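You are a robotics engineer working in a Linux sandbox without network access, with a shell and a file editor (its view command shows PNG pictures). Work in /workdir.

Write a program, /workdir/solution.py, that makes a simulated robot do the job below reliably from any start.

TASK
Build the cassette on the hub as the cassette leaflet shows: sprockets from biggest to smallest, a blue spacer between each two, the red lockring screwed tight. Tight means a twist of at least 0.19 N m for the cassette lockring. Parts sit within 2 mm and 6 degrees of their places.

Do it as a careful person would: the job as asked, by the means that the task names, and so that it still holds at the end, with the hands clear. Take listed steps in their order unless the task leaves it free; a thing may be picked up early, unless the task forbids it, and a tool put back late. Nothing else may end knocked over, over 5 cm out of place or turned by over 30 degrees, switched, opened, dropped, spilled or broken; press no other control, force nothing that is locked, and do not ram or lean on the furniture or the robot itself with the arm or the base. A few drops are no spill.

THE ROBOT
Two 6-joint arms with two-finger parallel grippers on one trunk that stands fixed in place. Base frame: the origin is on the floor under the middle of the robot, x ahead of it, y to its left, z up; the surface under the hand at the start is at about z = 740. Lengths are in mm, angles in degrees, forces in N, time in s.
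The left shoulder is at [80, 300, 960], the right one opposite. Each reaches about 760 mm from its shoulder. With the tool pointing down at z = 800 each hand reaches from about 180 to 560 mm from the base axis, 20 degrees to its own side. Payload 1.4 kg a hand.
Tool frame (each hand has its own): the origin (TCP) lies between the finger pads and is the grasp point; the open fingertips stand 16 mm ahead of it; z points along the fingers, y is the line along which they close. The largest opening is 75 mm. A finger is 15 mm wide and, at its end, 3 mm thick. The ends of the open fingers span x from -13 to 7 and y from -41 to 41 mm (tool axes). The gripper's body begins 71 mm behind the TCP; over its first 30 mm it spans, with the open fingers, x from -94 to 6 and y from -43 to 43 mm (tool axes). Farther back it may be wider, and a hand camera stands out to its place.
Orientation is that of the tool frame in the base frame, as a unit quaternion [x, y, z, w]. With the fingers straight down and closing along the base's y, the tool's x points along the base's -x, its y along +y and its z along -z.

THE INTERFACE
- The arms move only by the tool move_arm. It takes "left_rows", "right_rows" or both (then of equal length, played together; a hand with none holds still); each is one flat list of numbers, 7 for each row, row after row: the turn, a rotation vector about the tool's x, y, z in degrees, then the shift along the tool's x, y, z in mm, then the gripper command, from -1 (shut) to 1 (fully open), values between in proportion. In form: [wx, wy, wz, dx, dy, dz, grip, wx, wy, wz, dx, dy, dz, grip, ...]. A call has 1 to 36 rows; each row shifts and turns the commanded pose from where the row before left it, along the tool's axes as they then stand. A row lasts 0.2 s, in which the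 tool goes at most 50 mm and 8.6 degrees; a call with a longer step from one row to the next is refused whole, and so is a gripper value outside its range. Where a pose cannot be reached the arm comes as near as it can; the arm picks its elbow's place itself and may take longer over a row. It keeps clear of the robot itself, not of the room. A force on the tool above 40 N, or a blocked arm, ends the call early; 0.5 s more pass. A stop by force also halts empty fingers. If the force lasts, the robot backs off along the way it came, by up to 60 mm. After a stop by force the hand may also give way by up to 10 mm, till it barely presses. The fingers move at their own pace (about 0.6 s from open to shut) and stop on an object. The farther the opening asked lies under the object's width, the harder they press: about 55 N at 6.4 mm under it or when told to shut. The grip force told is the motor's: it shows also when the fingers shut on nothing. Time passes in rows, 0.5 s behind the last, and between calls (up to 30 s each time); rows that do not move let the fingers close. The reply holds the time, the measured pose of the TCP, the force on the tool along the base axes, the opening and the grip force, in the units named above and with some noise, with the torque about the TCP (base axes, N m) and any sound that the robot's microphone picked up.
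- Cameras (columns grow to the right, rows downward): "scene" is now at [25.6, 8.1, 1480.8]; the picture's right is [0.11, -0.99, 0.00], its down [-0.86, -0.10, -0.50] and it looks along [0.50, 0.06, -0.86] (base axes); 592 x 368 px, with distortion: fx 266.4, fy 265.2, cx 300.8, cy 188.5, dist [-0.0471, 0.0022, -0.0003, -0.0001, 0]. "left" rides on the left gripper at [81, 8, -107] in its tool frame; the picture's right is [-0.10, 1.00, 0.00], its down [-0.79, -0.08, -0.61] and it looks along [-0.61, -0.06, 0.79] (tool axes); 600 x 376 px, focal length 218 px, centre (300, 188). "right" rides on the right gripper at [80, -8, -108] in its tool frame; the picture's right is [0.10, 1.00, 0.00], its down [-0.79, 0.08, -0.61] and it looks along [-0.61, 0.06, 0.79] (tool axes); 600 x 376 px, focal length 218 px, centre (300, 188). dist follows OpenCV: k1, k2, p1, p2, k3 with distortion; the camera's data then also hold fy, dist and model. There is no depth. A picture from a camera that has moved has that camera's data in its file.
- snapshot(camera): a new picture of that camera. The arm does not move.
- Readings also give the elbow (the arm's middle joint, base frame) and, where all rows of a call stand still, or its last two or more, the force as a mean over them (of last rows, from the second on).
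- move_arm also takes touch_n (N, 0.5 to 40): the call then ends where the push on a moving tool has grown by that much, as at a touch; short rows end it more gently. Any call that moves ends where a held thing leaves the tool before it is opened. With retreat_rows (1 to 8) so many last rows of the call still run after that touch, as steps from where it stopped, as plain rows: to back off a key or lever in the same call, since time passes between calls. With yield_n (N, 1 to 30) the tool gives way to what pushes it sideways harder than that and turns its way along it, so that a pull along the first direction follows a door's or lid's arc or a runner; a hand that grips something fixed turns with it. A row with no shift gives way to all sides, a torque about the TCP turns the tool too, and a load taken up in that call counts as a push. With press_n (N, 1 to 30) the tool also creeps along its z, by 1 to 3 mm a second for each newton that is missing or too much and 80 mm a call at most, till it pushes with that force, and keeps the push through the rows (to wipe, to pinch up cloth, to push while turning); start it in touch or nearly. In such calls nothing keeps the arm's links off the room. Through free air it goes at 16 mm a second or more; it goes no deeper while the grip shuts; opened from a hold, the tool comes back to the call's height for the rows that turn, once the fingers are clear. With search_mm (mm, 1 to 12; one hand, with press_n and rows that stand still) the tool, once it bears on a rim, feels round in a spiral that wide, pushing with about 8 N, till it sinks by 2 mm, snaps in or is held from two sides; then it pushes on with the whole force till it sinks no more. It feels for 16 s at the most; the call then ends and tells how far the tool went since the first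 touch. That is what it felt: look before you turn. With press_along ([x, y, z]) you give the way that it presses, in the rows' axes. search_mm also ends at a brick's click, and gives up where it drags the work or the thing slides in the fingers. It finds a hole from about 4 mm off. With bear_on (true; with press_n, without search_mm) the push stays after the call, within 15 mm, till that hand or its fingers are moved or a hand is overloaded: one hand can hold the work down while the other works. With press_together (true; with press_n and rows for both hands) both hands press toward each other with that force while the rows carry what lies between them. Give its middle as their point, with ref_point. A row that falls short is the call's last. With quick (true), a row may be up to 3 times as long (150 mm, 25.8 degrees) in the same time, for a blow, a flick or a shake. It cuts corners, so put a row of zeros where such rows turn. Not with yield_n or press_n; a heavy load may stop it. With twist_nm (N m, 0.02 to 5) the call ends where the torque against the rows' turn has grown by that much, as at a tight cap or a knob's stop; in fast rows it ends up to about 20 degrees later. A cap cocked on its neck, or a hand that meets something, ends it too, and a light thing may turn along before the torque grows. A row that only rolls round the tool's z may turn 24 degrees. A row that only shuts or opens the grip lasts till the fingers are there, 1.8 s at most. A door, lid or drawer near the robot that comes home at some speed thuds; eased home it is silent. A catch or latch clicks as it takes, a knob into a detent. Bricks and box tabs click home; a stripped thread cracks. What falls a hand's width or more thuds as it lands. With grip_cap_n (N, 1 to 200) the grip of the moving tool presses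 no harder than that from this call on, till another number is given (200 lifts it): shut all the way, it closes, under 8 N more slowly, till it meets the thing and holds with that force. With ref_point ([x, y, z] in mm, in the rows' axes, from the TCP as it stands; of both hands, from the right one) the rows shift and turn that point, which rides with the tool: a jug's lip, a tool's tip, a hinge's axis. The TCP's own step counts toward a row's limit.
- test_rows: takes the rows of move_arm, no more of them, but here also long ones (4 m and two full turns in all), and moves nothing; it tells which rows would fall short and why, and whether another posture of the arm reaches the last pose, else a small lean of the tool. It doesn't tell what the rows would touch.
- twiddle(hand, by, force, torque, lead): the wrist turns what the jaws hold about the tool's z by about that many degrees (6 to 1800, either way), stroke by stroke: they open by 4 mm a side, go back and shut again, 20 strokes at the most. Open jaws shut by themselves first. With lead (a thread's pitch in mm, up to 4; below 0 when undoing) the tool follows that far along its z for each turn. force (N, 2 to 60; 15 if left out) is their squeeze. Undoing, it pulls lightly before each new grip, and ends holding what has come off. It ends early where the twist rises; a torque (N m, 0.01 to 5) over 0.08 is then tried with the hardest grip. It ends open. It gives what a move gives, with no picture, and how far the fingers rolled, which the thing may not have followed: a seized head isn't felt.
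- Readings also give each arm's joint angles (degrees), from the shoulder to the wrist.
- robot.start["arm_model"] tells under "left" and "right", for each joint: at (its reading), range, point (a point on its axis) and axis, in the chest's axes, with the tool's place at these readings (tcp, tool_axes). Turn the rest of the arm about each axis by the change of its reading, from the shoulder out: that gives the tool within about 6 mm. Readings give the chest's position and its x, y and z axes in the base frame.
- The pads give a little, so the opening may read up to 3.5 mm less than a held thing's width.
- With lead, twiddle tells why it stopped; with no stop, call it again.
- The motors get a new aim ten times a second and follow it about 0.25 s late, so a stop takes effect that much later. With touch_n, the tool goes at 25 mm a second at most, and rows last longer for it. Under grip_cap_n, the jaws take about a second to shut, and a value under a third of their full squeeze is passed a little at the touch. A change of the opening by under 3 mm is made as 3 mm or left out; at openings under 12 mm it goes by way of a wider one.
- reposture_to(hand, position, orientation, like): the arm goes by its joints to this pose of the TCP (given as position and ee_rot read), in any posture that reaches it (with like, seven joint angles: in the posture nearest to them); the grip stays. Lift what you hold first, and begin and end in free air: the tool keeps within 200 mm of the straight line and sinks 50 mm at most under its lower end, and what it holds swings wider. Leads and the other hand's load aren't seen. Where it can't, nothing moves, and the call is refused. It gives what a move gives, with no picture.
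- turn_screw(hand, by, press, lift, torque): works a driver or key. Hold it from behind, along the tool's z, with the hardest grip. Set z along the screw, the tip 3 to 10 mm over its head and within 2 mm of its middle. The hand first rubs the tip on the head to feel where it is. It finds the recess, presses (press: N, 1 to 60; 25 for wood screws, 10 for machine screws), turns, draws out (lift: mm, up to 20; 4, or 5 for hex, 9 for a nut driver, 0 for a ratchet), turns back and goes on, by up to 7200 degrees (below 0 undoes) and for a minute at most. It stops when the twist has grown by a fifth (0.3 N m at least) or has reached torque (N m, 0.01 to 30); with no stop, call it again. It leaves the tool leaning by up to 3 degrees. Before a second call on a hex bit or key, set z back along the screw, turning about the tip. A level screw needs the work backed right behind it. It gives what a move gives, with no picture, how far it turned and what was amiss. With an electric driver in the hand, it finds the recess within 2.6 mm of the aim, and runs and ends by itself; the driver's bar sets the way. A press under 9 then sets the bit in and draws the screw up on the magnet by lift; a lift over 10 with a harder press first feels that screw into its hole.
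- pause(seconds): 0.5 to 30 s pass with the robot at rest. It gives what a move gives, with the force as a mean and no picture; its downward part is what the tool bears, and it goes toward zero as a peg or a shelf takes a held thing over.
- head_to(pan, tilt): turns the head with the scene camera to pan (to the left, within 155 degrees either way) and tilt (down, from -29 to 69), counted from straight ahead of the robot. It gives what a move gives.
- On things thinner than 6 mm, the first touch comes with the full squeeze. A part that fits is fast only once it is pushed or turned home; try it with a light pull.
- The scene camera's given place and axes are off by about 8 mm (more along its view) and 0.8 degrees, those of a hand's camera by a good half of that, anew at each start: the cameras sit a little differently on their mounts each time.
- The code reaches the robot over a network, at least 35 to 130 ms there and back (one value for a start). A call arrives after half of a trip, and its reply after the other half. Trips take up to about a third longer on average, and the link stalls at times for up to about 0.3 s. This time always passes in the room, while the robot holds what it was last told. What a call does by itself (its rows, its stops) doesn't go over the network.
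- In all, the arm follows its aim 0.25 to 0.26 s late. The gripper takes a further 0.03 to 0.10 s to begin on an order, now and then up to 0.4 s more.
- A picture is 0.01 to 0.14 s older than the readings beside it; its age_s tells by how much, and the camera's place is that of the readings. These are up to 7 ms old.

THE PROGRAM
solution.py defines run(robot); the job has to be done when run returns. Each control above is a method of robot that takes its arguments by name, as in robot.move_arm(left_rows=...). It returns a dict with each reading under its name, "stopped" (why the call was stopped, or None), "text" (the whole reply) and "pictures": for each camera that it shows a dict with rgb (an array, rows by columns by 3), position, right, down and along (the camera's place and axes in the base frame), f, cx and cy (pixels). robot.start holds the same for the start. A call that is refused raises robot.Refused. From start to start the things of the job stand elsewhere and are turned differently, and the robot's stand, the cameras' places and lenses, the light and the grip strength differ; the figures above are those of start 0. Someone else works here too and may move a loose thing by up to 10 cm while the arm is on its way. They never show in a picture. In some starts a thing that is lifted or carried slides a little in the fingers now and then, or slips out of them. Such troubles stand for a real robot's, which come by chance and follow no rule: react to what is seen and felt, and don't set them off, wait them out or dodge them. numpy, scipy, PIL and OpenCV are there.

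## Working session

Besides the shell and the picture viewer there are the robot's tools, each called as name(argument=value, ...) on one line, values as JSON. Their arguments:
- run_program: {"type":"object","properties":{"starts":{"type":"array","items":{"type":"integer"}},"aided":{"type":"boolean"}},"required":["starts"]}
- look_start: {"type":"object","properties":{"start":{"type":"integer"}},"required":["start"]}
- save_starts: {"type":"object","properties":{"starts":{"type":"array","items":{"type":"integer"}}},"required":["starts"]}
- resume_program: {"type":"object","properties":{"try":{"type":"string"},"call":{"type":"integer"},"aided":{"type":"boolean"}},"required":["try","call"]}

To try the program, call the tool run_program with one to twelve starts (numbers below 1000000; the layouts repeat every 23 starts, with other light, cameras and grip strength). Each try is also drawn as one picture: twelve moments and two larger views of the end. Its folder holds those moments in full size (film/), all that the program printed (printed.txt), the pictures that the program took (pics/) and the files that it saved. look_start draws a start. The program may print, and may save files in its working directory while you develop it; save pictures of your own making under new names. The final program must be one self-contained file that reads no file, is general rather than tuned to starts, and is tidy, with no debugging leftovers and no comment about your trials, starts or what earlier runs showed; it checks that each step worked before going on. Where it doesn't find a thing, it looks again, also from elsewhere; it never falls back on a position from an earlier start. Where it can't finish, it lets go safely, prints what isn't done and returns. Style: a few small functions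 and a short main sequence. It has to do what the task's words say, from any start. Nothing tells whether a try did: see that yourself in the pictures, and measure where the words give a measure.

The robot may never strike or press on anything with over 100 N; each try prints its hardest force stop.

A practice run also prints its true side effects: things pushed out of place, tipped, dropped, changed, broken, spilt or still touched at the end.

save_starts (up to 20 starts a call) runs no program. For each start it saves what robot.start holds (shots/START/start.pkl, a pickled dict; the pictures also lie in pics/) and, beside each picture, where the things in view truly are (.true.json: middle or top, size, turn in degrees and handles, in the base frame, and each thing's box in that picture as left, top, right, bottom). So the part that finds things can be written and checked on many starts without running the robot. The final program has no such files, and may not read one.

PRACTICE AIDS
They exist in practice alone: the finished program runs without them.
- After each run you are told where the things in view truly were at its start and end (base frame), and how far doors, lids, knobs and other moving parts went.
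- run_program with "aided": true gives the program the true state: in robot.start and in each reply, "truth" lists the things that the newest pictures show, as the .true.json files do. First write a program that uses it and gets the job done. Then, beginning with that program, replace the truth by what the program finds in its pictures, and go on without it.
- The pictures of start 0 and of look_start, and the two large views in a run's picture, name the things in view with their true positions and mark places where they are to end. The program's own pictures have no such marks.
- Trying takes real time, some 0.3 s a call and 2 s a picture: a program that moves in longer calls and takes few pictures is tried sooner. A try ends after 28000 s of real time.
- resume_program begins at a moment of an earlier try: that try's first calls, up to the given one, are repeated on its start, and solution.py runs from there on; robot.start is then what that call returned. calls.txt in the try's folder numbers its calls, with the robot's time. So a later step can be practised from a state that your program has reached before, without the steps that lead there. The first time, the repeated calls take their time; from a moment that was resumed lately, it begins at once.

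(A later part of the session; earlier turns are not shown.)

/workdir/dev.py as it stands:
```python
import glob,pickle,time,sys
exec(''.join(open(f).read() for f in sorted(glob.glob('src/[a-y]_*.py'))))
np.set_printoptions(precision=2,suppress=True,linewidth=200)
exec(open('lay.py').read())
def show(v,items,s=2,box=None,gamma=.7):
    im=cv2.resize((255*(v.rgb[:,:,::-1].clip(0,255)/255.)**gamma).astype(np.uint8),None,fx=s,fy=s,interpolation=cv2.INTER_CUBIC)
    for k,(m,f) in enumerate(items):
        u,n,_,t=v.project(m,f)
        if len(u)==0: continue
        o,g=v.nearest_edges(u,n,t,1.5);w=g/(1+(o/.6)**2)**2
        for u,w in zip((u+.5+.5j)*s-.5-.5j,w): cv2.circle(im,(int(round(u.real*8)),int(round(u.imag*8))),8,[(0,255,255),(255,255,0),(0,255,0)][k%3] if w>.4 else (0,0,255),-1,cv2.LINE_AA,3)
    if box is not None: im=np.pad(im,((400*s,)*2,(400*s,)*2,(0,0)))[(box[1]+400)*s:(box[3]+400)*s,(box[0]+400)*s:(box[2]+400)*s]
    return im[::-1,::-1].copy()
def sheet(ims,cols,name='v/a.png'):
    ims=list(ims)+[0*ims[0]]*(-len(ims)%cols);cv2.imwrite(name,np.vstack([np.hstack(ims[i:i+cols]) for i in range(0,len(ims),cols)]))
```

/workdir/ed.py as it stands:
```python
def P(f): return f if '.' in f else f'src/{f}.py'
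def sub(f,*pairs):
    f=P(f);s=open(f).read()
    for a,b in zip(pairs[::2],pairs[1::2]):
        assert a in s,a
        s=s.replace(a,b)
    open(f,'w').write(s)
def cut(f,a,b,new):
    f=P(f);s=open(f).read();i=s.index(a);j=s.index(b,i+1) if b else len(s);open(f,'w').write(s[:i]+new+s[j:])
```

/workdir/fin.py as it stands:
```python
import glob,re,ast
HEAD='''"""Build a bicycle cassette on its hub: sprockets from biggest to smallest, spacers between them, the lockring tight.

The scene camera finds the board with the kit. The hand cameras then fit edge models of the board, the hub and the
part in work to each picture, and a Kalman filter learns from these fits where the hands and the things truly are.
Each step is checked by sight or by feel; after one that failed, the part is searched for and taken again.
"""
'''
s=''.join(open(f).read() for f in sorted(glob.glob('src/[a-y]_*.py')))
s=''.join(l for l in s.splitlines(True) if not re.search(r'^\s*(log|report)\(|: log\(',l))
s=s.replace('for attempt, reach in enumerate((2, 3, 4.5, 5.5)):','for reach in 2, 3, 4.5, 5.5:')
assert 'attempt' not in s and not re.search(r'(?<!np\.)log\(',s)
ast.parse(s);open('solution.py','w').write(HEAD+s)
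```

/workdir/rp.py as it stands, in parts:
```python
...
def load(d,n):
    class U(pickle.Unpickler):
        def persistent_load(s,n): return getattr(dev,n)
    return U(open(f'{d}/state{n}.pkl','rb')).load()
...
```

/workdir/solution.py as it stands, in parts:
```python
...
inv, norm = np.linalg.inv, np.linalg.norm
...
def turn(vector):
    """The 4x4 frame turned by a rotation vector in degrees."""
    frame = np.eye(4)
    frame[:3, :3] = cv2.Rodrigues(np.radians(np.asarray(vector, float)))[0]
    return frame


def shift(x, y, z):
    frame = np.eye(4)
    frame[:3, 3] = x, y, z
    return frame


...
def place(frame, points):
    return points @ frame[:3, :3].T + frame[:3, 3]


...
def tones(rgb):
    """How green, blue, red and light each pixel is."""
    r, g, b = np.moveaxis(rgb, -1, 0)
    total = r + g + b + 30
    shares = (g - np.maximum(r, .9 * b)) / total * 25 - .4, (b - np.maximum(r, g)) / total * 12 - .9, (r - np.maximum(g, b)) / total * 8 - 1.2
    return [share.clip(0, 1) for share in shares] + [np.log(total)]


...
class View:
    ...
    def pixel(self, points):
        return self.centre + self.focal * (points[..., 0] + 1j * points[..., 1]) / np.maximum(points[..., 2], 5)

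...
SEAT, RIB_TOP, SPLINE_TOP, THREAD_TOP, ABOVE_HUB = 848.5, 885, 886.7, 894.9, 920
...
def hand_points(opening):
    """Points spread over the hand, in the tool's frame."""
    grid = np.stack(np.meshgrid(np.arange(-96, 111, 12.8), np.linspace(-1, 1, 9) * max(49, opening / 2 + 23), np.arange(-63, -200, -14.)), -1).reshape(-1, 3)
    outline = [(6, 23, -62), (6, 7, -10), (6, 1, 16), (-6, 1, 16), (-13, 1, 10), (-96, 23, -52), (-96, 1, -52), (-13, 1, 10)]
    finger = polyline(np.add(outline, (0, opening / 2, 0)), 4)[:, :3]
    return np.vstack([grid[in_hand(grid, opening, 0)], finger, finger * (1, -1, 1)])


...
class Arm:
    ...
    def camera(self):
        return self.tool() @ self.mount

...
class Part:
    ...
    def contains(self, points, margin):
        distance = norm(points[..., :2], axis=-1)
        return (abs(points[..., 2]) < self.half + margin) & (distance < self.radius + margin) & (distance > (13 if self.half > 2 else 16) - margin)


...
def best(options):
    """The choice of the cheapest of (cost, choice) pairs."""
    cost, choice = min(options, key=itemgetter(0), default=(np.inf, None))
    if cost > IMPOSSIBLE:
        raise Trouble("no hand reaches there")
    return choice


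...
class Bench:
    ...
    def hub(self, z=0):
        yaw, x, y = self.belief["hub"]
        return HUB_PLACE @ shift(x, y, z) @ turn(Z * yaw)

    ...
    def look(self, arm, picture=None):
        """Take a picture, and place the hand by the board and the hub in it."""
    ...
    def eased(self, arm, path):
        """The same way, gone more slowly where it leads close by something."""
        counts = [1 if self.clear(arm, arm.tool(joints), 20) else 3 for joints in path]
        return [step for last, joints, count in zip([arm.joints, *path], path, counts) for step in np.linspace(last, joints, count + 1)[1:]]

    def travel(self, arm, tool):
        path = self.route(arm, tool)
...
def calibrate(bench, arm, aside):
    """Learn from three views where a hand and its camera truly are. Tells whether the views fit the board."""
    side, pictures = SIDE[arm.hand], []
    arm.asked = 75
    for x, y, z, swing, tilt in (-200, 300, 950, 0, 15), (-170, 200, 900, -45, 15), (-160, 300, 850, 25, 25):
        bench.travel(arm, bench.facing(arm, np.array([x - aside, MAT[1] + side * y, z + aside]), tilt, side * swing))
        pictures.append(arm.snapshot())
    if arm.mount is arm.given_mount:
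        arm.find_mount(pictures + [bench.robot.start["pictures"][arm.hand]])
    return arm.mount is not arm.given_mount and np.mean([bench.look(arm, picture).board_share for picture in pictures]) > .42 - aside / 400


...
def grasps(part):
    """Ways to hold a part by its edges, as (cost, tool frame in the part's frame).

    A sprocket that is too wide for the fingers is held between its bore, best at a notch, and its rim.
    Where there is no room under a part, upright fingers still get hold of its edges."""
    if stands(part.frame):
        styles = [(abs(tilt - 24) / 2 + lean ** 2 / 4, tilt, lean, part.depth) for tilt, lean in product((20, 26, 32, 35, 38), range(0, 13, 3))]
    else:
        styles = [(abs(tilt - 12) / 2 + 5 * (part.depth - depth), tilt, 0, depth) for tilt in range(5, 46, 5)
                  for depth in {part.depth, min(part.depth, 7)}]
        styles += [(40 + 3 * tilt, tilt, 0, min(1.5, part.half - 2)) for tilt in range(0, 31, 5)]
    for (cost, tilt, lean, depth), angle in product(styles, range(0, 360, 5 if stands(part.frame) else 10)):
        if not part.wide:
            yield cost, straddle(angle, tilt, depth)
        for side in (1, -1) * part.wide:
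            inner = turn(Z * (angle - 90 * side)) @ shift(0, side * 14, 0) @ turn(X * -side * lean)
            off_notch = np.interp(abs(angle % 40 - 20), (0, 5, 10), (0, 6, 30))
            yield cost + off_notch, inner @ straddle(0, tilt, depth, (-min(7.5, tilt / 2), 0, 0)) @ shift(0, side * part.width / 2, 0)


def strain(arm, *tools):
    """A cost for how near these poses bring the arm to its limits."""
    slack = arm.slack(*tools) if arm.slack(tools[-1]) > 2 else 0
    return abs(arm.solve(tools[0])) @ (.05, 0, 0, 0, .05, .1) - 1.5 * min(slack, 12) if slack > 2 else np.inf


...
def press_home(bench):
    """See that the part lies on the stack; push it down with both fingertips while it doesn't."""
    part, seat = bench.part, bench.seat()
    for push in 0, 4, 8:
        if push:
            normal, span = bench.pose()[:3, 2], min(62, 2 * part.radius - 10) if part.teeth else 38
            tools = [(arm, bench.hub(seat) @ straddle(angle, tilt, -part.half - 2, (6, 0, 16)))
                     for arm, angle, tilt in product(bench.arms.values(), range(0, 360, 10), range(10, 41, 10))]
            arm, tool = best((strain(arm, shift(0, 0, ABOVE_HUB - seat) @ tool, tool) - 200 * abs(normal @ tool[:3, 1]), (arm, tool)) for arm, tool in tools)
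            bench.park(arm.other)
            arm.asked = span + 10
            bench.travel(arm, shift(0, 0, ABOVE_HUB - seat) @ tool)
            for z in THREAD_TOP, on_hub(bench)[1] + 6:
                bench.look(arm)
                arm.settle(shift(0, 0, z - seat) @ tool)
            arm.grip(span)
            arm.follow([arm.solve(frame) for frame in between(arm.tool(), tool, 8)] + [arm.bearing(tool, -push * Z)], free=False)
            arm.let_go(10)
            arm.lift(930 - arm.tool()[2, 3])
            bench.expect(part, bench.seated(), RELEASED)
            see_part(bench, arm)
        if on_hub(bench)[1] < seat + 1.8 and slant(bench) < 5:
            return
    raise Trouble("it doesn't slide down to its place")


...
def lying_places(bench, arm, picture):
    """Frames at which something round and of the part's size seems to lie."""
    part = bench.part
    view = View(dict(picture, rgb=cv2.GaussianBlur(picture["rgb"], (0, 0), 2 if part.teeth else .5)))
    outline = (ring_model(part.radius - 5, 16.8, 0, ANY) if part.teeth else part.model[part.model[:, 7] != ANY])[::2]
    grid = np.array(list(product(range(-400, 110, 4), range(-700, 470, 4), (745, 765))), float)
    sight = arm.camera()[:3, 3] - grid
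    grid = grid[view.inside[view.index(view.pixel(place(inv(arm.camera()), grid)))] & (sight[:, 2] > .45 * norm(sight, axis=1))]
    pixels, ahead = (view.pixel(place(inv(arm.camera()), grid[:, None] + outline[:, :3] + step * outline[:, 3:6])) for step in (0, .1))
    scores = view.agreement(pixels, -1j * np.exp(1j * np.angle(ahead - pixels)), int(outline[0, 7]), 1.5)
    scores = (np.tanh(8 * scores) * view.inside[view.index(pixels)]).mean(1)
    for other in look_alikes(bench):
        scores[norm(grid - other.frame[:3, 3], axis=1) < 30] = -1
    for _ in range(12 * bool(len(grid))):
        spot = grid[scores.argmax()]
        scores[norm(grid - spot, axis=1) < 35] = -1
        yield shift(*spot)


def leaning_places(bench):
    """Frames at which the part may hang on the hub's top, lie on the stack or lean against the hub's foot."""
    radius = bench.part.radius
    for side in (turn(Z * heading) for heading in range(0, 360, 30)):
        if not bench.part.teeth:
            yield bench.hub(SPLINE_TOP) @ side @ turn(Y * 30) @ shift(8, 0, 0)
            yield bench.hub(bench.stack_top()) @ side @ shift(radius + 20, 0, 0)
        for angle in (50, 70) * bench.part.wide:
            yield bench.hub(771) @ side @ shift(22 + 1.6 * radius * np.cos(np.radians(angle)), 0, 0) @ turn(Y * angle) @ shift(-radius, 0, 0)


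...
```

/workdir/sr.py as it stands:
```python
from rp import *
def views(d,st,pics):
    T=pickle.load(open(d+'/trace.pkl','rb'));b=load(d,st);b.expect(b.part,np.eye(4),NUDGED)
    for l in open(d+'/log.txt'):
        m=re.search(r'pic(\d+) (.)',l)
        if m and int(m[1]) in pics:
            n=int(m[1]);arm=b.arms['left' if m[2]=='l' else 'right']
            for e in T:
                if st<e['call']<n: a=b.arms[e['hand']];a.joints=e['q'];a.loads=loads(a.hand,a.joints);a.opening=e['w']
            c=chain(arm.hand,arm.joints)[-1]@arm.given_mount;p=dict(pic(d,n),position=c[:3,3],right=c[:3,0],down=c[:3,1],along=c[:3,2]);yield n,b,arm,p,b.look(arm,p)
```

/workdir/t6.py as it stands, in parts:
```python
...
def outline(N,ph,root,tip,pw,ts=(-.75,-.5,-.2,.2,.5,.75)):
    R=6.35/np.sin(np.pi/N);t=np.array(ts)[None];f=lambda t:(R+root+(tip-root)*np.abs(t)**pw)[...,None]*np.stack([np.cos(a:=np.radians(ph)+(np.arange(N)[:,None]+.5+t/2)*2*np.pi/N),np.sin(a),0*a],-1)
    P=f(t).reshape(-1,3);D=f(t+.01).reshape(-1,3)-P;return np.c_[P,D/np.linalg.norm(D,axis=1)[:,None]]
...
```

```bash
cd /workdir && python3 - <<'E'
from ed import *
sub('b_vision','''    shares = (g - np.maximum(r, .9 * b)) / total * 25 - .4, (b - np.maximum(r, g)) / total * 12 - .9, (r - np.maximum(g, b)) / total * 8 - 1.2
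''','''    shares = [(g - np.maximum(r, .9 * b)) / total * 25 - .4,
              (b - np.maximum(r, g)) / total * 12 - .9,
              (r - np.maximum(g, b)) / total * 8 - 1.2]
''')
sub('c_scene','''    grid = np.stack(np.meshgrid(np.arange(-96, 111, 12.8), np.linspace(-1, 1, 9) * max(49, opening / 2 + 23), np.arange(-63, -200, -14.)), -1).reshape(-1, 3)
''','''    across = np.linspace(-1, 1, 9) * max(49, opening / 2 + 23)
    grid = np.stack(np.meshgrid(np.arange(-96, 111, 12.8), across, np.arange(-63, -200, -14.)), -1).reshape(-1, 3)
''')
sub('f_bench','''        distance = norm(points[..., :2], axis=-1)
        return (abs(points[..., 2]) < self.half + margin) & (distance < self.radius + margin) & (distance > (13 if self.half > 2 else 16) - margin)
''','''        distance, bore = norm(points[..., :2], axis=-1), 13 if self.half > 2 else 16
        return (abs(points[..., 2]) < self.half + margin) & (distance < self.radius + margin) & (distance > bore - margin)
''','''        return [step for last, joints, count in zip([arm.joints, *path], path, counts) for step in np.linspace(last, joints, count + 1)[1:]]
''','''        return [step for last, joints, count in zip([arm.joints, *path], path, counts)
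                for step in np.linspace(last, joints, count + 1)[1:]]
''')
sub('g_task','''    return arm.mount is not arm.given_mount and np.mean([bench.look(arm, picture).board_share for picture in pictures]) > .42 - aside / 400
''','''    return (arm.mount is not arm.given_mount
            and np.mean([bench.look(arm, picture).board_share for picture in pictures]) > .42 - aside / 400)
''','''            arm, tool = best((strain(arm, shift(0, 0, ABOVE_HUB - seat) @ tool, tool) - 200 * abs(normal @ tool[:3, 1]), (arm, tool)) for arm, tool in tools)
''','''            arm, tool = best((strain(arm, shift(0, 0, ABOVE_HUB - seat) @ tool, tool) - 200 * abs(normal @ tool[:3, 1]), (arm, tool))
                             for arm, tool in tools)
''','''    pixels, ahead = (view.pixel(place(inv(arm.camera()), grid[:, None] + outline[:, :3] + step * outline[:, 3:6])) for step in (0, .1))
''','''    pixels, ahead = (view.pixel(place(inv(arm.camera()), grid[:, None] + outline[:, :3] + step * outline[:, 3:6]))
                     for step in (0, .1))
''','''            yield bench.hub(771) @ side @ shift(22 + 1.6 * radius * np.cos(np.radians(angle)), 0, 0) @ turn(Y * angle) @ shift(-radius, 0, 0)
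''','''            foot = shift(22 + 1.6 * radius * np.cos(np.radians(angle)), 0, 0)
            yield bench.hub(771) @ side @ foot @ turn(Y * angle) @ shift(-radius, 0, 0)
''','''        styles = [(abs(tilt - 24) / 2 + lean ** 2 / 4, tilt, lean, part.depth) for tilt, lean in product((20, 26, 32, 35, 38), range(0, 13, 3))]
''','''        styles = [(abs(tilt - 24) / 2 + lean ** 2 / 4, tilt, lean, part.depth)
                  for tilt, lean in product((20, 26, 32, 35, 38), range(0, 13, 3))]
''')
E
python3 plan.py 6 & python3 - <<'E'
from sr import *
b=load('runs/039_start148',32);print(len(list(leaning_places(b))))
E
wait; python3 fin.py && cp solution.py old/final_042.py && wc -l solution.py
```

```text
24
6 | 28 Lt35l3n5c14k3 l80 p5 | 25 Lt38l6n5c11k13 p6 | 23 Rt38l6n0c16k7 p14 | 21 Rt37l12n0c57k6 r80 p14 | 19 Lt35l6n0c9k14 p5 | 17 Rt37l12n5c48k7 p15 31
1437 solution.py
```

run_program(starts=[1003,2417,3850,5126,7741,9068,12345,20480,31337,47009,65432,80021])

```text
start 1003: the program ran to its end; ended at 1170 s after 756 calls; force stops 0; side effects: none; picture: runs/042_start1003/film.png
truly, at the start (base frame, mm): twenty-eight tooth sprocket middle [570.0, 111.0, 811.0], turned -95.0 degrees; cassette spacer middle [474.0, -126.0, 763.0], turned -95.0 degrees; twenty-five tooth sprocket middle [590.0, 358.0, 805.0], turned -95.0 degrees; cassette spacer middle [467.0, -201.0, 763.0], turned -95.0 degrees; twenty-three tooth sprocket middle [531.0, -346.0, 801.0], turned -95.0 degrees; cassette spacer middle [461.0, -276.0, 763.0], turned -95.0 degrees; twenty-one tooth sprocket middle [551.0, -106.0, 797.0], turned -95.0 degrees; cassette spacer middle [455.0, -350.0, 763.0], turned -95.0 degrees; nineteen tooth sprocket middle [580.0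, 237.0, 793.0], turned -95.0 degrees; cassette spacer middle [399.0, -120.0, 763.0], turned -95.0 degrees; seventeen tooth sprocket middle [542.0, -224.0, 789.0], turned -95.0 degrees; cassette spacer middle [393.0, -195.0, 763.0], turned -95.0 degrees; fifteen tooth sprocket middle [471.0, 294.0, 763.0], turned 10.0 degrees; cassette spacer middle [386.0, -269.0, 763.0], turned -95.0 degrees; fourteen tooth sprocket middle [478.0, 386.0, 763.0], turned 3.0 degrees; cassette spacer middle [380.0, -344.0, 763.0], turned -95.0 degrees
truly, at the end (base frame, mm): twenty-eight tooth sprocket middle [434.0, 8.0, 850.0], turned -95.0 degrees; twenty-five tooth sprocket middle [435.0, 8.0, 855.0], turned 24.0 degrees; twenty-three tooth sprocket middle [435.0, 8.0, 859.0], turned 105.0 degrees; twenty-one tooth sprocket middle [434.0, 8.0, 864.0], turned 104.0 degrees; nineteen tooth sprocket middle [434.0, 8.0, 868.0], turned -16.0 degrees; seventeen tooth sprocket middle [434.0, 8.0, 873.0], turned 104.0 degrees; fifteen tooth sprocket middle [434.0, 8.0, 877.0], turned -16.0 degrees; fourteen tooth sprocket middle [434.0, 8.0, 881.0], turned -57.0 degrees; thirteen tooth sprocket middle [435.0, 8.0, 886.0], turned -15.0 degrees; cassette lockring middle [434.0, 8.0, 893.0], turned -124.0 degrees
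The cassette is built and its lockring is tight.

start 2417: the program ran to its end; ended at 1201 s after 781 calls; force stops 0; side effects: none; picture: runs/042_start2417/film.png
truly, at the start (base frame, mm): twenty-eight tooth sprocket middle [588.0, 34.0, 811.0], turned -97.0 degrees; cassette spacer middle [483.0, -200.0, 763.0], turned -97.0 degrees; twenty-five tooth sprocket middle [618.0, 280.0, 805.0], turned -97.0 degrees; cassette spacer middle [474.0, -275.0, 763.0], turned -97.0 degrees; twenty-three tooth sprocket middle [533.0, -422.0, 801.0], turned -97.0 degrees; cassette spacer middle [465.0, -349.0, 763.0], turned -97.0 degrees; twenty-one tooth sprocket middle [562.0, -183.0, 797.0], turned -97.0 degrees; cassette spacer middle [456.0, -423.0, 763.0], turned -97.0 degrees; nineteen tooth sprocket middle [604.0, 159.0, 793.0], turned -97.0 degrees; cassette spacer middle [409.0, -191.0, 763.0], turned -97.0 degrees; seventeen tooth sprocket middle [548.0, -300.0, 789.0], turned -97.0 degrees; cassette spacer middle [400.0, -266.0, 763.0], turned -97.0 degrees; fifteen tooth sprocket middle [496.0, 220.0, 763.0], turned 8.0 degrees; cassette spacer middle [391.0, -340.0, 763.0], turned -97.0 degrees; fourteen tooth sprocket middle [507.0, 311.0, 763.0], turned 1.0 degrees; cassette spacer middle [382.0, -414.0, 763.0], turned -97.0 degrees
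truly, at the end (base frame, mm): twenty-eight tooth sprocket middle [450.0, -65.0, 850.0], turned -98.0 degrees; twenty-five tooth sprocket middle [450.0, -64.0, 855.0], turned 23.0 degrees; twenty-three tooth sprocket middle [450.0, -64.0, 859.0], turned 102.0 degrees; twenty-one tooth sprocket middle [450.0, -64.0, 864.0], turned 101.0 degrees; cassette spacer middle [450.0, -65.0, 884.0], turned -47.0 degrees; nineteen tooth sprocket middle [450.0, -64.0, 868.0], turned -16.0 degrees; seventeen tooth sprocket middle [450.0, -64.0, 873.0], turned 103.0 degrees; fifteen tooth sprocket middle [450.0, -64.0, 877.0], turned -17.0 degrees; fourteen tooth sprocket middle [450.0, -65.0, 881.0], turned -57.0 degrees; thirteen tooth sprocket middle [450.0, -64.0, 886.0], turned -18.0 degrees; cassette lockring middle [450.0, -64.0, 893.0], turned -44.0 degrees; hub in its jig middle [450.0, -64.0, 826.0], turned -97.0 degrees; cassette board middle [499.0, -70.0, 755.0], turned -97.0 degrees
The cassette is built and its lockring is tight.

start 3850: the program ran to its end; ended at 1142 s after 738 calls; force stops 0; side effects: none; picture: runs/042_start3850/film.png
truly, at the start (base frame, mm): twenty-eight tooth sprocket middle [585.0, 165.0, 811.0], turned -87.0 degrees; cassette spacer middle [523.0, -83.0, 763.0], turned -87.0 degrees; twenty-five tooth sprocket middle [571.0, 413.0, 805.0], turned -87.0 degrees; cassette spacer middle [527.0, -158.0, 763.0], turned -87.0 degrees; twenty-three tooth sprocket middle [611.0, -293.0, 801.0], turned -87.0 degrees; cassette spacer middle [531.0, -233.0, 763.0], turned -87.0 degrees; twenty-one tooth sprocket middle [597.0, -52.0, 797.0], turned -87.0 degrees; cassette spacer middle [536.0, -308.0, 763.0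], turned -87.0 degrees; nineteen tooth sprocket middle [578.0, 291.0, 793.0], turned -87.0 degrees; cassette spacer middle [448.0, -88.0, 763.0], turned -87.0 degrees; seventeen tooth sprocket middle [604.0, -170.0, 789.0], turned -87.0 degrees; cassette spacer middle [452.0, -162.0, 763.0], turned -87.0 degrees; fifteen tooth sprocket middle [462.0, 333.0, 763.0], turned 18.0 degrees; cassette spacer middle [457.0, -237.0, 763.0], turned -87.0 degrees; fourteen tooth sprocket middle [457.0, 424.0, 763.0], turned 11.0 degrees; cassette spacer middle [461.0, -312.0, 763.0], turned -87.0 degrees
truly, at the end (base frame, mm): twenty-eight tooth sprocket middle [466.0, 44.0, 850.0], turned -88.0 degrees; twenty-five tooth sprocket middle [466.0, 44.0, 855.0], turned 33.0 degrees; twenty-three tooth sprocket middle [466.0, 44.0, 859.0], turned 113.0 degrees; twenty-one tooth sprocket middle [466.0, 44.0, 864.0], turned 112.0 degrees; nineteen tooth sprocket middle [466.0, 44.0, 868.0], turned -7.0 degrees; seventeen tooth sprocket middle [466.0, 44.0, 873.0], turned 113.0 degrees; fifteen tooth sprocket middle [466.0, 44.0, 877.0], turned -8.0 degrees; fourteen tooth sprocket middle [466.0, 44.0, 881.0], turned -48.0 degrees; thirteen tooth sprocket middle [466.0, 44.0, 886.0], turned -8.0 degrees; cassette lockring middle [466.0, 44.0, 893.0], turned -114.0 degrees; hub in its jig middle [466.0, 44.0, 826.0], turned -87.0 degrees
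The cassette is built and its lockring is tight.

start 5126: the program ran to its end; ended at 1184 s after 752 calls; force stops 0; side effects: none; picture: runs/042_start5126/film.png
truly, at the start (base frame, mm): twenty-eight tooth sprocket middle [591.0, 107.0, 811.0], turned -92.0 degrees; cassette spacer middle [507.0, -135.0, 763.0], turned -92.0 degrees; twenty-five tooth sprocket middle [599.0, 355.0, 805.0], turned -92.0 degrees; cassette spacer middle [504.0, -210.0, 763.0], turned -92.0 degrees; twenty-three tooth sprocket middle [575.0, -351.0, 801.0], turned -92.0 degrees; cassette spacer middle [502.0, -285.0, 763.0], turned -92.0 degrees; twenty-one tooth sprocket middle [583.0, -111.0, 797.0], turned -92.0 degrees; cassette spacer middle [499.0, -360.0, 763.0], turned -92.0 degrees; nineteen tooth sprocket middle [595.0, 233.0, 793.0], turned -92.0 degrees; cassette spacer middle [432.0, -132.0, 763.0], turned -92.0 degrees; seventeen tooth sprocket middle [580.0, -229.0, 789.0], turned -92.0 degrees; cassette spacer middle [429.0, -207.0, 763.0], turned -92.0 degrees; fifteen tooth sprocket middle [483.0, 285.0, 763.0], turned 13.0 degrees; cassette spacer middle [427.0, -282.0, 763.0], turned -92.0 degrees; fourteen tooth sprocket middle [486.0, 377.0, 763.0], turned 6.0 degrees; cassette spacer middle [424.0, -357.0, 763.0], turned -92.0 degrees
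truly, at the end (base frame, mm): twenty-eight tooth sprocket middle [461.0, -3.0, 850.0], turned -93.0 degrees; twenty-five tooth sprocket middle [461.0, -2.0, 855.0], turned 28.0 degrees; twenty-three tooth sprocket middle [461.0, -2.0, 859.0], turned 107.0 degrees; twenty-one tooth sprocket middle [461.0, -3.0, 864.0], turned 106.0 degrees; nineteen tooth sprocket middle [461.0, -2.0, 868.0], turned -12.0 degrees; seventeen tooth sprocket middle [461.0, -2.0, 873.0], turned 107.0 degrees; fifteen tooth sprocket middle [461.0, -3.0, 877.0], turned -13.0 degrees; fourteen tooth sprocket middle [461.0, -3.0, 881.0], turned -53.0 degrees; thirteen tooth sprocket middle [461.0, -3.0, 886.0], turned -13.0 degrees; cassette lockring middle [461.0, -3.0, 893.0], turned -122.0 degrees
The cassette is built and its lockring is tight.

start 7741: the program ran to its end; ended at 1226 s after 779 calls; force stops 0; side effects: none; picture: runs/042_start7741/film.png
truly, at the start (base frame, mm): twenty-eight tooth sprocket middle [522.0, 201.0, 811.0], turned -83.0 degrees; cassette spacer middle [476.0, -51.0, 763.0], turned -83.0 degrees; twenty-five tooth sprocket middle [493.0, 447.0, 805.0], turned -83.0 degrees; cassette spacer middle [485.0, -125.0, 763.0], turned -83.0 degrees; twenty-three tooth sprocket middle [577.0, -255.0, 801.0], turned -83.0 degrees; cassette spacer middle [494.0, -200.0, 763.0], turned -83.0 degrees; twenty-one tooth sprocket middle [548.0, -15.0, 797.0], turned -83.0 degrees; cassette spacer middle [503.0, -274.0, 763.0], turned -83.0 degrees; nineteen tooth sprocket middle [507.0, 326.0, 793.0], turned -83.0 degrees; cassette spacer middle [402.0, -60.0, 763.0], turned -83.0 degrees; seventeen tooth sprocket middle [562.0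, -133.0, 789.0], turned -83.0 degrees; cassette spacer middle [410.0, -134.0, 763.0], turned -83.0 degrees; fifteen tooth sprocket middle [389.0, 360.0, 763.0], turned 22.0 degrees; cassette spacer middle [419.0, -209.0, 763.0], turned -83.0 degrees; fourteen tooth sprocket middle [378.0, 452.0, 763.0], turned 15.0 degrees; cassette spacer middle [428.0, -283.0, 763.0], turned -83.0 degrees
truly, at the end (base frame, mm): twenty-eight tooth sprocket middle [411.0, 72.0, 850.0], turned -85.0 degrees; twenty-five tooth sprocket middle [411.0, 72.0, 855.0], turned -84.0 degrees; twenty-three tooth sprocket middle [411.0, 73.0, 859.0], turned 116.0 degrees; twenty-one tooth sprocket middle [411.0, 73.0, 864.0], turned 115.0 degrees; nineteen tooth sprocket middle [411.0, 73.0, 868.0], turned -3.0 degrees; seventeen tooth sprocket middle [411.0, 73.0, 873.0], turned 117.0 degrees; fifteen tooth sprocket middle [411.0, 73.0, 877.0], turned -3.0 degrees; fourteen tooth sprocket middle [411.0, 72.0, 881.0], turned -44.0 degrees; thirteen tooth sprocket middle [411.0, 73.0, 886.0], turned -3.0 degrees; cassette lockring middle [411.0, 73.0, 893.0], turned -174.0 degrees; hub in its jig middle [411.0, 73.0, 826.0], turned -83.0 degrees; cassette leaflet middle [718.0, 346.0, 873.0], turned -80.0 degrees; cassette board middle [460.0, 79.0, 755.0], turned -83.0 degrees
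The cassette is built and its lockring is tight.

start 9068: the program ran to its end; ended at 1156 s after 751 calls; force stops 0; side effects: none; picture: runs/042_start9068/film.png
truly, at the start (base frame, mm): twenty-eight tooth sprocket middle [554.0, 53.0, 811.0], turned -96.0 degrees; cassette spacer middle [452.0, -182.0, 763.0], turned -96.0 degrees; twenty-five tooth sprocket middle [582.0, 299.0, 805.0], turned -96.0 degrees; cassette spacer middle [443.0, -256.0, 763.0], turned -96.0 degrees; twenty-three tooth sprocket middle [503.0, -403.0, 801.0], turned -96.0 degrees; cassette spacer middle [435.0, -331.0, 763.0], turned -96.0 degrees; twenty-one tooth sprocket middle [530.0, -164.0, 797.0], turned -96.0 degrees; cassette spacer middle [427.0, -405.0, 763.0], turned -96.0 degrees; nineteen tooth sprocket middle [568.0, 178.0, 793.0], turned -96.0 degrees; cassette spacer middle [377.0, -173.0, 763.0], turned -96.0 degrees; seventeen tooth sprocket middle [517.0, -281.0, 789.0], turned -96.0 degrees; cassette spacer middle [369.0, -248.0, 763.0], turned -96.0 degrees; fifteen tooth sprocket middle [460.0, 239.0, 763.0], turned 9.0 degrees; cassette spacer middle [360.0, -323.0, 763.0], turned -96.0 degrees; fourteen tooth sprocket middle [470.0, 330.0, 763.0], turned 2.0 degrees; cassette spacer middle [352.0, -397.0, 763.0], turned -96.0 degrees
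truly, at the end (base frame, mm): twenty-eight tooth sprocket middle [416.0, -47.0, 850.0], turned -97.0 degrees; twenty-five tooth sprocket middle [417.0, -47.0, 855.0], turned 25.0 degrees; twenty-three tooth sprocket middle [416.0, -46.0, 859.0], turned 104.0 degrees; twenty-one tooth sprocket middle [417.0, -47.0, 864.0], turned 103.0 degrees; nineteen tooth sprocket middle [417.0, -46.0, 868.0], turned -16.0 degrees; seventeen tooth sprocket middle [416.0, -47.0, 873.0], turned 104.0 degrees; fifteen tooth sprocket middle [416.0, -47.0, 877.0], turned -16.0 degrees; fourteen tooth sprocket middle [417.0, -47.0, 881.0], turned -56.0 degrees; thirteen tooth sprocket middle [417.0, -47.0, 886.0], turned -15.0 degrees; cassette lockring middle [416.0, -47.0, 893.0], turned -107.0 degrees; hub in its jig middle [416.0, -47.0, 826.0], turned -97.0 degrees
The cassette is built and its lockring is tight.

start 12345: the program ran to its end; ended at 1219 s after 832 calls; force stops 0; side effects: none; picture: runs/042_start12345/film.png
truly, at the start (base frame, mm): twenty-eight tooth sprocket middle [579.0, 66.0, 811.0], turned -93.0 degrees; cassette spacer middle [488.0, -173.0, 763.0], turned -93.0 degrees; twenty-five tooth sprocket middle [594.0, 314.0, 805.0], turned -93.0 degrees; cassette spacer middle [484.0, -248.0, 763.0], turned -93.0 degrees; twenty-three tooth sprocket middle [551.0, -392.0, 801.0], turned -93.0 degrees; cassette spacer middle [479.0, -323.0, 763.0], turned -93.0 degrees; twenty-one tooth sprocket middle [566.0, -151.0, 797.0], turned -93.0 degrees; cassette spacer middle [474.0, -398.0, 763.0], turned -93.0 degrees; nineteen tooth sprocket middle [587.0, 192.0, 793.0], turned -93.0 degrees; cassette spacer middle [413.0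, -168.0, 763.0], turned -93.0 degrees; seventeen tooth sprocket middle [558.0, -269.0, 789.0], turned -93.0 degrees; cassette spacer middle [409.0, -243.0, 763.0], turned -93.0 degrees; fifteen tooth sprocket middle [476.0, 247.0, 763.0], turned 12.0 degrees; cassette spacer middle [404.0, -318.0, 763.0], turned -93.0 degrees; fourteen tooth sprocket middle [481.0, 339.0, 763.0], turned 5.0 degrees; cassette spacer middle [400.0, -393.0, 763.0], turned -93.0 degrees
truly, at the end (base frame, mm): twenty-eight tooth sprocket middle [446.0, -40.0, 850.0], turned -94.0 degrees; twenty-five tooth sprocket middle [447.0, -40.0, 855.0], turned 26.0 degrees; twenty-three tooth sprocket middle [446.0, -39.0, 859.0], turned 106.0 degrees; twenty-one tooth sprocket middle [446.0, -40.0, 864.0], turned 105.0 degrees; nineteen tooth sprocket middle [446.0, -40.0, 868.0], turned -14.0 degrees; seventeen tooth sprocket middle [446.0, -40.0, 873.0], turned 105.0 degrees; fifteen tooth sprocket middle [446.0, -40.0, 877.0], turned -14.0 degrees; fourteen tooth sprocket middle [446.0, -40.0, 881.0], turned -55.0 degrees; thirteen tooth sprocket middle [446.0, -40.0, 886.0], turned -13.0 degrees; cassette lockring middle [446.0, -40.0, 893.0], turned -58.0 degrees; hub in its jig middle [446.0, -40.0, 826.0], turned -94.0 degrees
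The cassette is built and its lockring is tight.

start 20480: the program ran to its end; ended at 1244 s after 781 calls; force stops 0; side effects: none; picture: runs/042_start20480/film.png
truly, at the start (base frame, mm): twenty-eight tooth sprocket middle [565.0, 98.0, 811.0], turned -92.0 degrees; cassette spacer middle [483.0, -145.0, 763.0], turned -92.0 degrees; twenty-five tooth sprocket middle [572.0, 346.0, 805.0], turned -92.0 degrees; cassette spacer middle [481.0, -220.0, 763.0], turned -92.0 degrees; twenty-three tooth sprocket middle [553.0, -361.0, 801.0], turned -92.0 degrees; cassette spacer middle [478.0, -295.0, 763.0], turned -92.0 degrees; twenty-one tooth sprocket middle [559.0, -120.0, 797.0], turned -92.0 degrees; cassette spacer middle [476.0, -370.0, 763.0], turned -92.0 degrees; nineteen tooth sprocket middle [569.0, 224.0, 793.0], turned -92.0 degrees; cassette spacer middle [408.0, -143.0, 763.0], turned -92.0 degrees; seventeen tooth sprocket middle [556.0, -238.0, 789.0], turned -92.0 degrees; cassette spacer middle [406.0, -218.0, 763.0], turned -92.0 degrees; fifteen tooth sprocket middle [456.0, 275.0, 763.0], turned 13.0 degrees; cassette spacer middle [404.0, -293.0, 763.0], turned -92.0 degrees; fourteen tooth sprocket middle [458.0, 367.0, 763.0], turned 6.0 degrees; cassette spacer middle [401.0, -368.0, 763.0], turned -92.0 degrees
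truly, at the end (base frame, mm): twenty-eight tooth sprocket middle [436.0, -13.0, 850.0], turned -133.0 degrees; twenty-five tooth sprocket middle [436.0, -13.0, 855.0], turned 27.0 degrees; twenty-three tooth sprocket middle [436.0, -13.0, 859.0], turned 107.0 degrees; twenty-one tooth sprocket middle [436.0, -13.0, 864.0], turned 107.0 degrees; nineteen tooth sprocket middle [436.0, -13.0, 868.0], turned -12.0 degrees; seventeen tooth sprocket middle [436.0, -13.0, 873.0], turned 107.0 degrees; fifteen tooth sprocket middle [436.0, -13.0, 877.0], turned -13.0 degrees; fourteen tooth sprocket middle [436.0, -13.0, 881.0], turned -53.0 degrees; thirteen tooth sprocket middle [436.0, -13.0, 886.0], turned -13.0 degrees; cassette lockring middle [436.0, -13.0, 893.0], turned -136.0 degrees; cassette leaflet middle [728.0, 325.0, 873.0], turned -90.0 degrees
The cassette is built and its lockring is tight.

start 31337: the program ran to its end; ended at 1208 s after 778 calls; force stops 0; side effects: none; picture: runs/042_start31337/film.png
truly, at the start (base frame, mm): twenty-eight tooth sprocket middle [592.0, 181.0, 811.0], turned -90.0 degrees; cassette spacer middle [518.0, -64.0, 763.0], turned -90.0 degrees; twenty-five tooth sprocket middle [590.0, 429.0, 805.0], turned -90.0 degrees; cassette spacer middle [518.0, -139.0, 763.0], turned -90.0 degrees; twenty-three tooth sprocket middle [595.0, -278.0, 801.0], turned -90.0 degrees; cassette spacer middle [519.0, -214.0, 763.0], turned -90.0 degrees; twenty-one tooth sprocket middle [593.0, -37.0, 797.0], turned -90.0 degrees; cassette spacer middle [519.0, -289.0, 763.0], turned -90.0 degrees; nineteen tooth sprocket middle [591.0, 307.0, 793.0], turned -90.0 degrees; cassette spacer middle [443.0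, -64.0, 763.0], turned -90.0 degrees; seventeen tooth sprocket middle [594.0, -155.0, 789.0], turned -90.0 degrees; cassette spacer middle [443.0, -139.0, 763.0], turned -90.0 degrees; fifteen tooth sprocket middle [477.0, 355.0, 763.0], turned 15.0 degrees; cassette spacer middle [444.0, -214.0, 763.0], turned -90.0 degrees; fourteen tooth sprocket middle [476.0, 447.0, 763.0], turned 8.0 degrees; cassette spacer middle [444.0, -289.0, 763.0], turned -90.0 degrees
truly, at the end (base frame, mm): twenty-eight tooth sprocket middle [467.0, 66.0, 850.0], turned -91.0 degrees; twenty-five tooth sprocket middle [467.0, 66.0, 855.0], turned 30.0 degrees; twenty-three tooth sprocket middle [467.0, 66.0, 859.0], turned 111.0 degrees; twenty-one tooth sprocket middle [467.0, 66.0, 864.0], turned 109.0 degrees; nineteen tooth sprocket middle [467.0, 66.0, 868.0], turned -10.0 degrees; seventeen tooth sprocket middle [466.0, 66.0, 873.0], turned 110.0 degrees; fifteen tooth sprocket middle [466.0, 66.0, 877.0], turned -10.0 degrees; fourteen tooth sprocket middle [467.0, 66.0, 881.0], turned -50.0 degrees; thirteen tooth sprocket middle [467.0, 66.0, 886.0], turned -11.0 degrees; cassette lockring middle [467.0, 66.0, 893.0], turned -100.0 degrees; hub in its jig middle [467.0, 66.0, 826.0], turned -90.0 degrees
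The cassette is built and its lockring is tight.

start 47009: the program ran to its end; ended at 1176 s after 767 calls; force stops 0; side effects: none; picture: runs/042_start47009/film.png
truly, at the start (base frame, mm): twenty-eight tooth sprocket middle [591.0, 107.0, 811.0], turned -92.0 degrees; cassette spacer middle [507.0, -135.0, 763.0], turned -92.0 degrees; twenty-five tooth sprocket middle [599.0, 355.0, 805.0], turned -92.0 degrees; cassette spacer middle [504.0, -210.0, 763.0], turned -92.0 degrees; twenty-three tooth sprocket middle [575.0, -352.0, 801.0], turned -92.0 degrees; cassette spacer middle [502.0, -285.0, 763.0], turned -92.0 degrees; twenty-one tooth sprocket middle [583.0, -111.0, 797.0], turned -92.0 degrees; cassette spacer middle [499.0, -360.0, 763.0], turned -92.0 degrees; nineteen tooth sprocket middle [595.0, 233.0, 793.0], turned -92.0 degrees; cassette spacer middle [432.0, -132.0, 763.0], turned -92.0 degrees; seventeen tooth sprocket middle [579.0, -229.0, 789.0], turned -92.0 degrees; cassette spacer middle [429.0, -207.0, 763.0], turned -92.0 degrees; fifteen tooth sprocket middle [483.0, 285.0, 763.0], turned 13.0 degrees; cassette spacer middle [427.0, -282.0, 763.0], turned -92.0 degrees; fourteen tooth sprocket middle [486.0, 377.0, 763.0], turned 6.0 degrees; cassette spacer middle [424.0, -357.0, 763.0], turned -92.0 degrees
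truly, at the end (base frame, mm): twenty-eight tooth sprocket middle [461.0, -3.0, 850.0], turned -134.0 degrees; twenty-five tooth sprocket middle [461.0, -2.0, 855.0], turned 28.0 degrees; twenty-three tooth sprocket middle [461.0, -2.0, 859.0], turned 107.0 degrees; twenty-one tooth sprocket middle [461.0, -3.0, 864.0], turned 106.0 degrees; nineteen tooth sprocket middle [461.0, -3.0, 868.0], turned -13.0 degrees; seventeen tooth sprocket middle [461.0, -3.0, 873.0], turned 107.0 degrees; fifteen tooth sprocket middle [461.0, -3.0, 877.0], turned -12.0 degrees; fourteen tooth sprocket middle [461.0, -3.0, 881.0], turned -53.0 degrees; thirteen tooth sprocket middle [461.0, -3.0, 886.0], turned -12.0 degrees; cassette lockring middle [461.0, -3.0, 893.0], turned -122.0 degrees
The cassette is built and its lockring is tight.

start 65432: the program ran to its end; ended at 1187 s after 751 calls; force stops 0; side effects: none; picture: runs/042_start65432/film.png
truly, at the start (base frame, mm): twenty-eight tooth sprocket middle [591.0, 107.0, 811.0], turned -92.0 degrees; cassette spacer middle [507.0, -135.0, 763.0], turned -92.0 degrees; twenty-five tooth sprocket middle [599.0, 355.0, 805.0], turned -92.0 degrees; cassette spacer middle [504.0, -210.0, 763.0], turned -92.0 degrees; twenty-three tooth sprocket middle [575.0, -352.0, 801.0], turned -92.0 degrees; cassette spacer middle [502.0, -285.0, 763.0], turned -92.0 degrees; twenty-one tooth sprocket middle [583.0, -111.0, 797.0], turned -92.0 degrees; cassette spacer middle [499.0, -360.0, 763.0], turned -92.0 degrees; nineteen tooth sprocket middle [595.0, 233.0, 793.0], turned -92.0 degrees; cassette spacer middle [432.0, -132.0, 763.0], turned -92.0 degrees; seventeen tooth sprocket middle [579.0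, -229.0, 789.0], turned -92.0 degrees; cassette spacer middle [429.0, -207.0, 763.0], turned -92.0 degrees; fifteen tooth sprocket middle [483.0, 285.0, 763.0], turned 13.0 degrees; cassette spacer middle [427.0, -282.0, 763.0], turned -92.0 degrees; fourteen tooth sprocket middle [486.0, 377.0, 763.0], turned 6.0 degrees; cassette spacer middle [424.0, -357.0, 763.0], turned -92.0 degrees
truly, at the end (base frame, mm): twenty-eight tooth sprocket middle [461.0, -3.0, 850.0], turned -93.0 degrees; twenty-five tooth sprocket middle [461.0, -3.0, 855.0], turned 28.0 degrees; twenty-three tooth sprocket middle [461.0, -3.0, 859.0], turned 108.0 degrees; twenty-one tooth sprocket middle [461.0, -3.0, 864.0], turned 106.0 degrees; nineteen tooth sprocket middle [461.0, -3.0, 868.0], turned -13.0 degrees; seventeen tooth sprocket middle [461.0, -3.0, 873.0], turned 107.0 degrees; fifteen tooth sprocket middle [461.0, -3.0, 877.0], turned -13.0 degrees; fourteen tooth sprocket middle [461.0, -3.0, 881.0], turned -52.0 degrees; thirteen tooth sprocket middle [461.0, -3.0, 886.0], turned -11.0 degrees; cassette lockring middle [461.0, -3.0, 893.0], turned -122.0 degrees
The cassette is built and its lockring is tight.

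start 80021: the program ran to its end; ended at 1179 s after 755 calls; force stops 0; side effects: none; picture: runs/042_start80021/film.png
truly, at the start (base frame, mm): twenty-eight tooth sprocket middle [558.0, 98.0, 811.0], turned -92.0 degrees; cassette spacer middle [473.0, -144.0, 763.0], turned -92.0 degrees; twenty-five tooth sprocket middle [566.0, 346.0, 805.0], turned -92.0 degrees; cassette spacer middle [471.0, -219.0, 763.0], turned -92.0 degrees; twenty-three tooth sprocket middle [542.0, -361.0, 801.0], turned -92.0 degrees; cassette spacer middle [468.0, -294.0, 763.0], turned -92.0 degrees; twenty-one tooth sprocket middle [550.0, -120.0, 797.0], turned -92.0 degrees; cassette spacer middle [465.0, -369.0, 763.0], turned -92.0 degrees; nineteen tooth sprocket middle [562.0, 224.0, 793.0], turned -92.0 degrees; cassette spacer middle [398.0, -141.0, 763.0], turned -92.0 degrees; seventeen tooth sprocket middle [546.0, -238.0, 789.0], turned -92.0 degrees; cassette spacer middle [396.0, -216.0, 763.0], turned -92.0 degrees; fifteen tooth sprocket middle [450.0, 276.0, 763.0], turned 13.0 degrees; cassette spacer middle [393.0, -291.0, 763.0], turned -92.0 degrees; fourteen tooth sprocket middle [453.0, 368.0, 763.0], turned 6.0 degrees; cassette spacer middle [390.0, -366.0, 763.0], turned -92.0 degrees
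truly, at the end (base frame, mm): twenty-eight tooth sprocket middle [428.0, -12.0, 850.0], turned -93.0 degrees; twenty-five tooth sprocket middle [428.0, -11.0, 855.0], turned 28.0 degrees; twenty-three tooth sprocket middle [428.0, -11.0, 859.0], turned 107.0 degrees; twenty-one tooth sprocket middle [428.0, -12.0, 864.0], turned 106.0 degrees; nineteen tooth sprocket middle [428.0, -12.0, 868.0], turned -13.0 degrees; seventeen tooth sprocket middle [427.0, -12.0, 873.0], turned 107.0 degrees; fifteen tooth sprocket middle [428.0, -12.0, 877.0], turned -13.0 degrees; fourteen tooth sprocket middle [428.0, -12.0, 881.0], turned -53.0 degrees; thirteen tooth sprocket middle [428.0, -12.0, 886.0], turned -13.0 degrees; cassette lockring middle [428.0, -12.0, 893.0], turned -122.0 degrees; hub in its jig middle [428.0, -12.0, 826.0], turned -92.0 degrees
The cassette is built and its lockring is tight.
```

```bash
cd /workdir && cmp solution.py old/final_042.py && echo same; ls runs/042_start1003; cat runs/042_*/printed.txt | sort | uniq -c; tail -9 runs/042_start1003/calls.txt | cut -c1-220; grep -ih "thud\|crack\|stopped" runs/042_*/calls.txt | cut -c1-140 | head; ls runs/042_start1003/pics | tail -4; ls runs/042_start1003/pics | wc -l; python3 - <<'E'
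import glob,cv2,numpy as np
ims=[]
for d in sorted(glob.glob('runs/042_*')):
    f=sorted(glob.glob(d+'/pics/*.png'))[-1];im=cv2.resize(cv2.imread(f)[::-1,::-1],(450,282));cv2.putText(im,d.split('start')[1],(5,275),0,.7,(0,255,255),2);ims.append(im)
cv2.imwrite('v/a.png',np.vstack([np.hstack(ims[i:i+3]) for i in range(0,12,3)]))
E
```

```text
same
calls.txt
film
film.png
pics
printed.txt
solution.py
     12 The cassette is built and its lockring is tight.
748 1158.4 s move_arm
749 1159.2 s move_arm
750 1160.0 s move_arm
751 1160.8 s move_arm
752 1161.5 s move_arm
753 1162.5 s move_arm
754 1164.1 s move_arm
755 1164.2 s snapshot
756 1169.5 s move_arm
791_left.json
791_left.png
811_left.json
811_left.png
480
```

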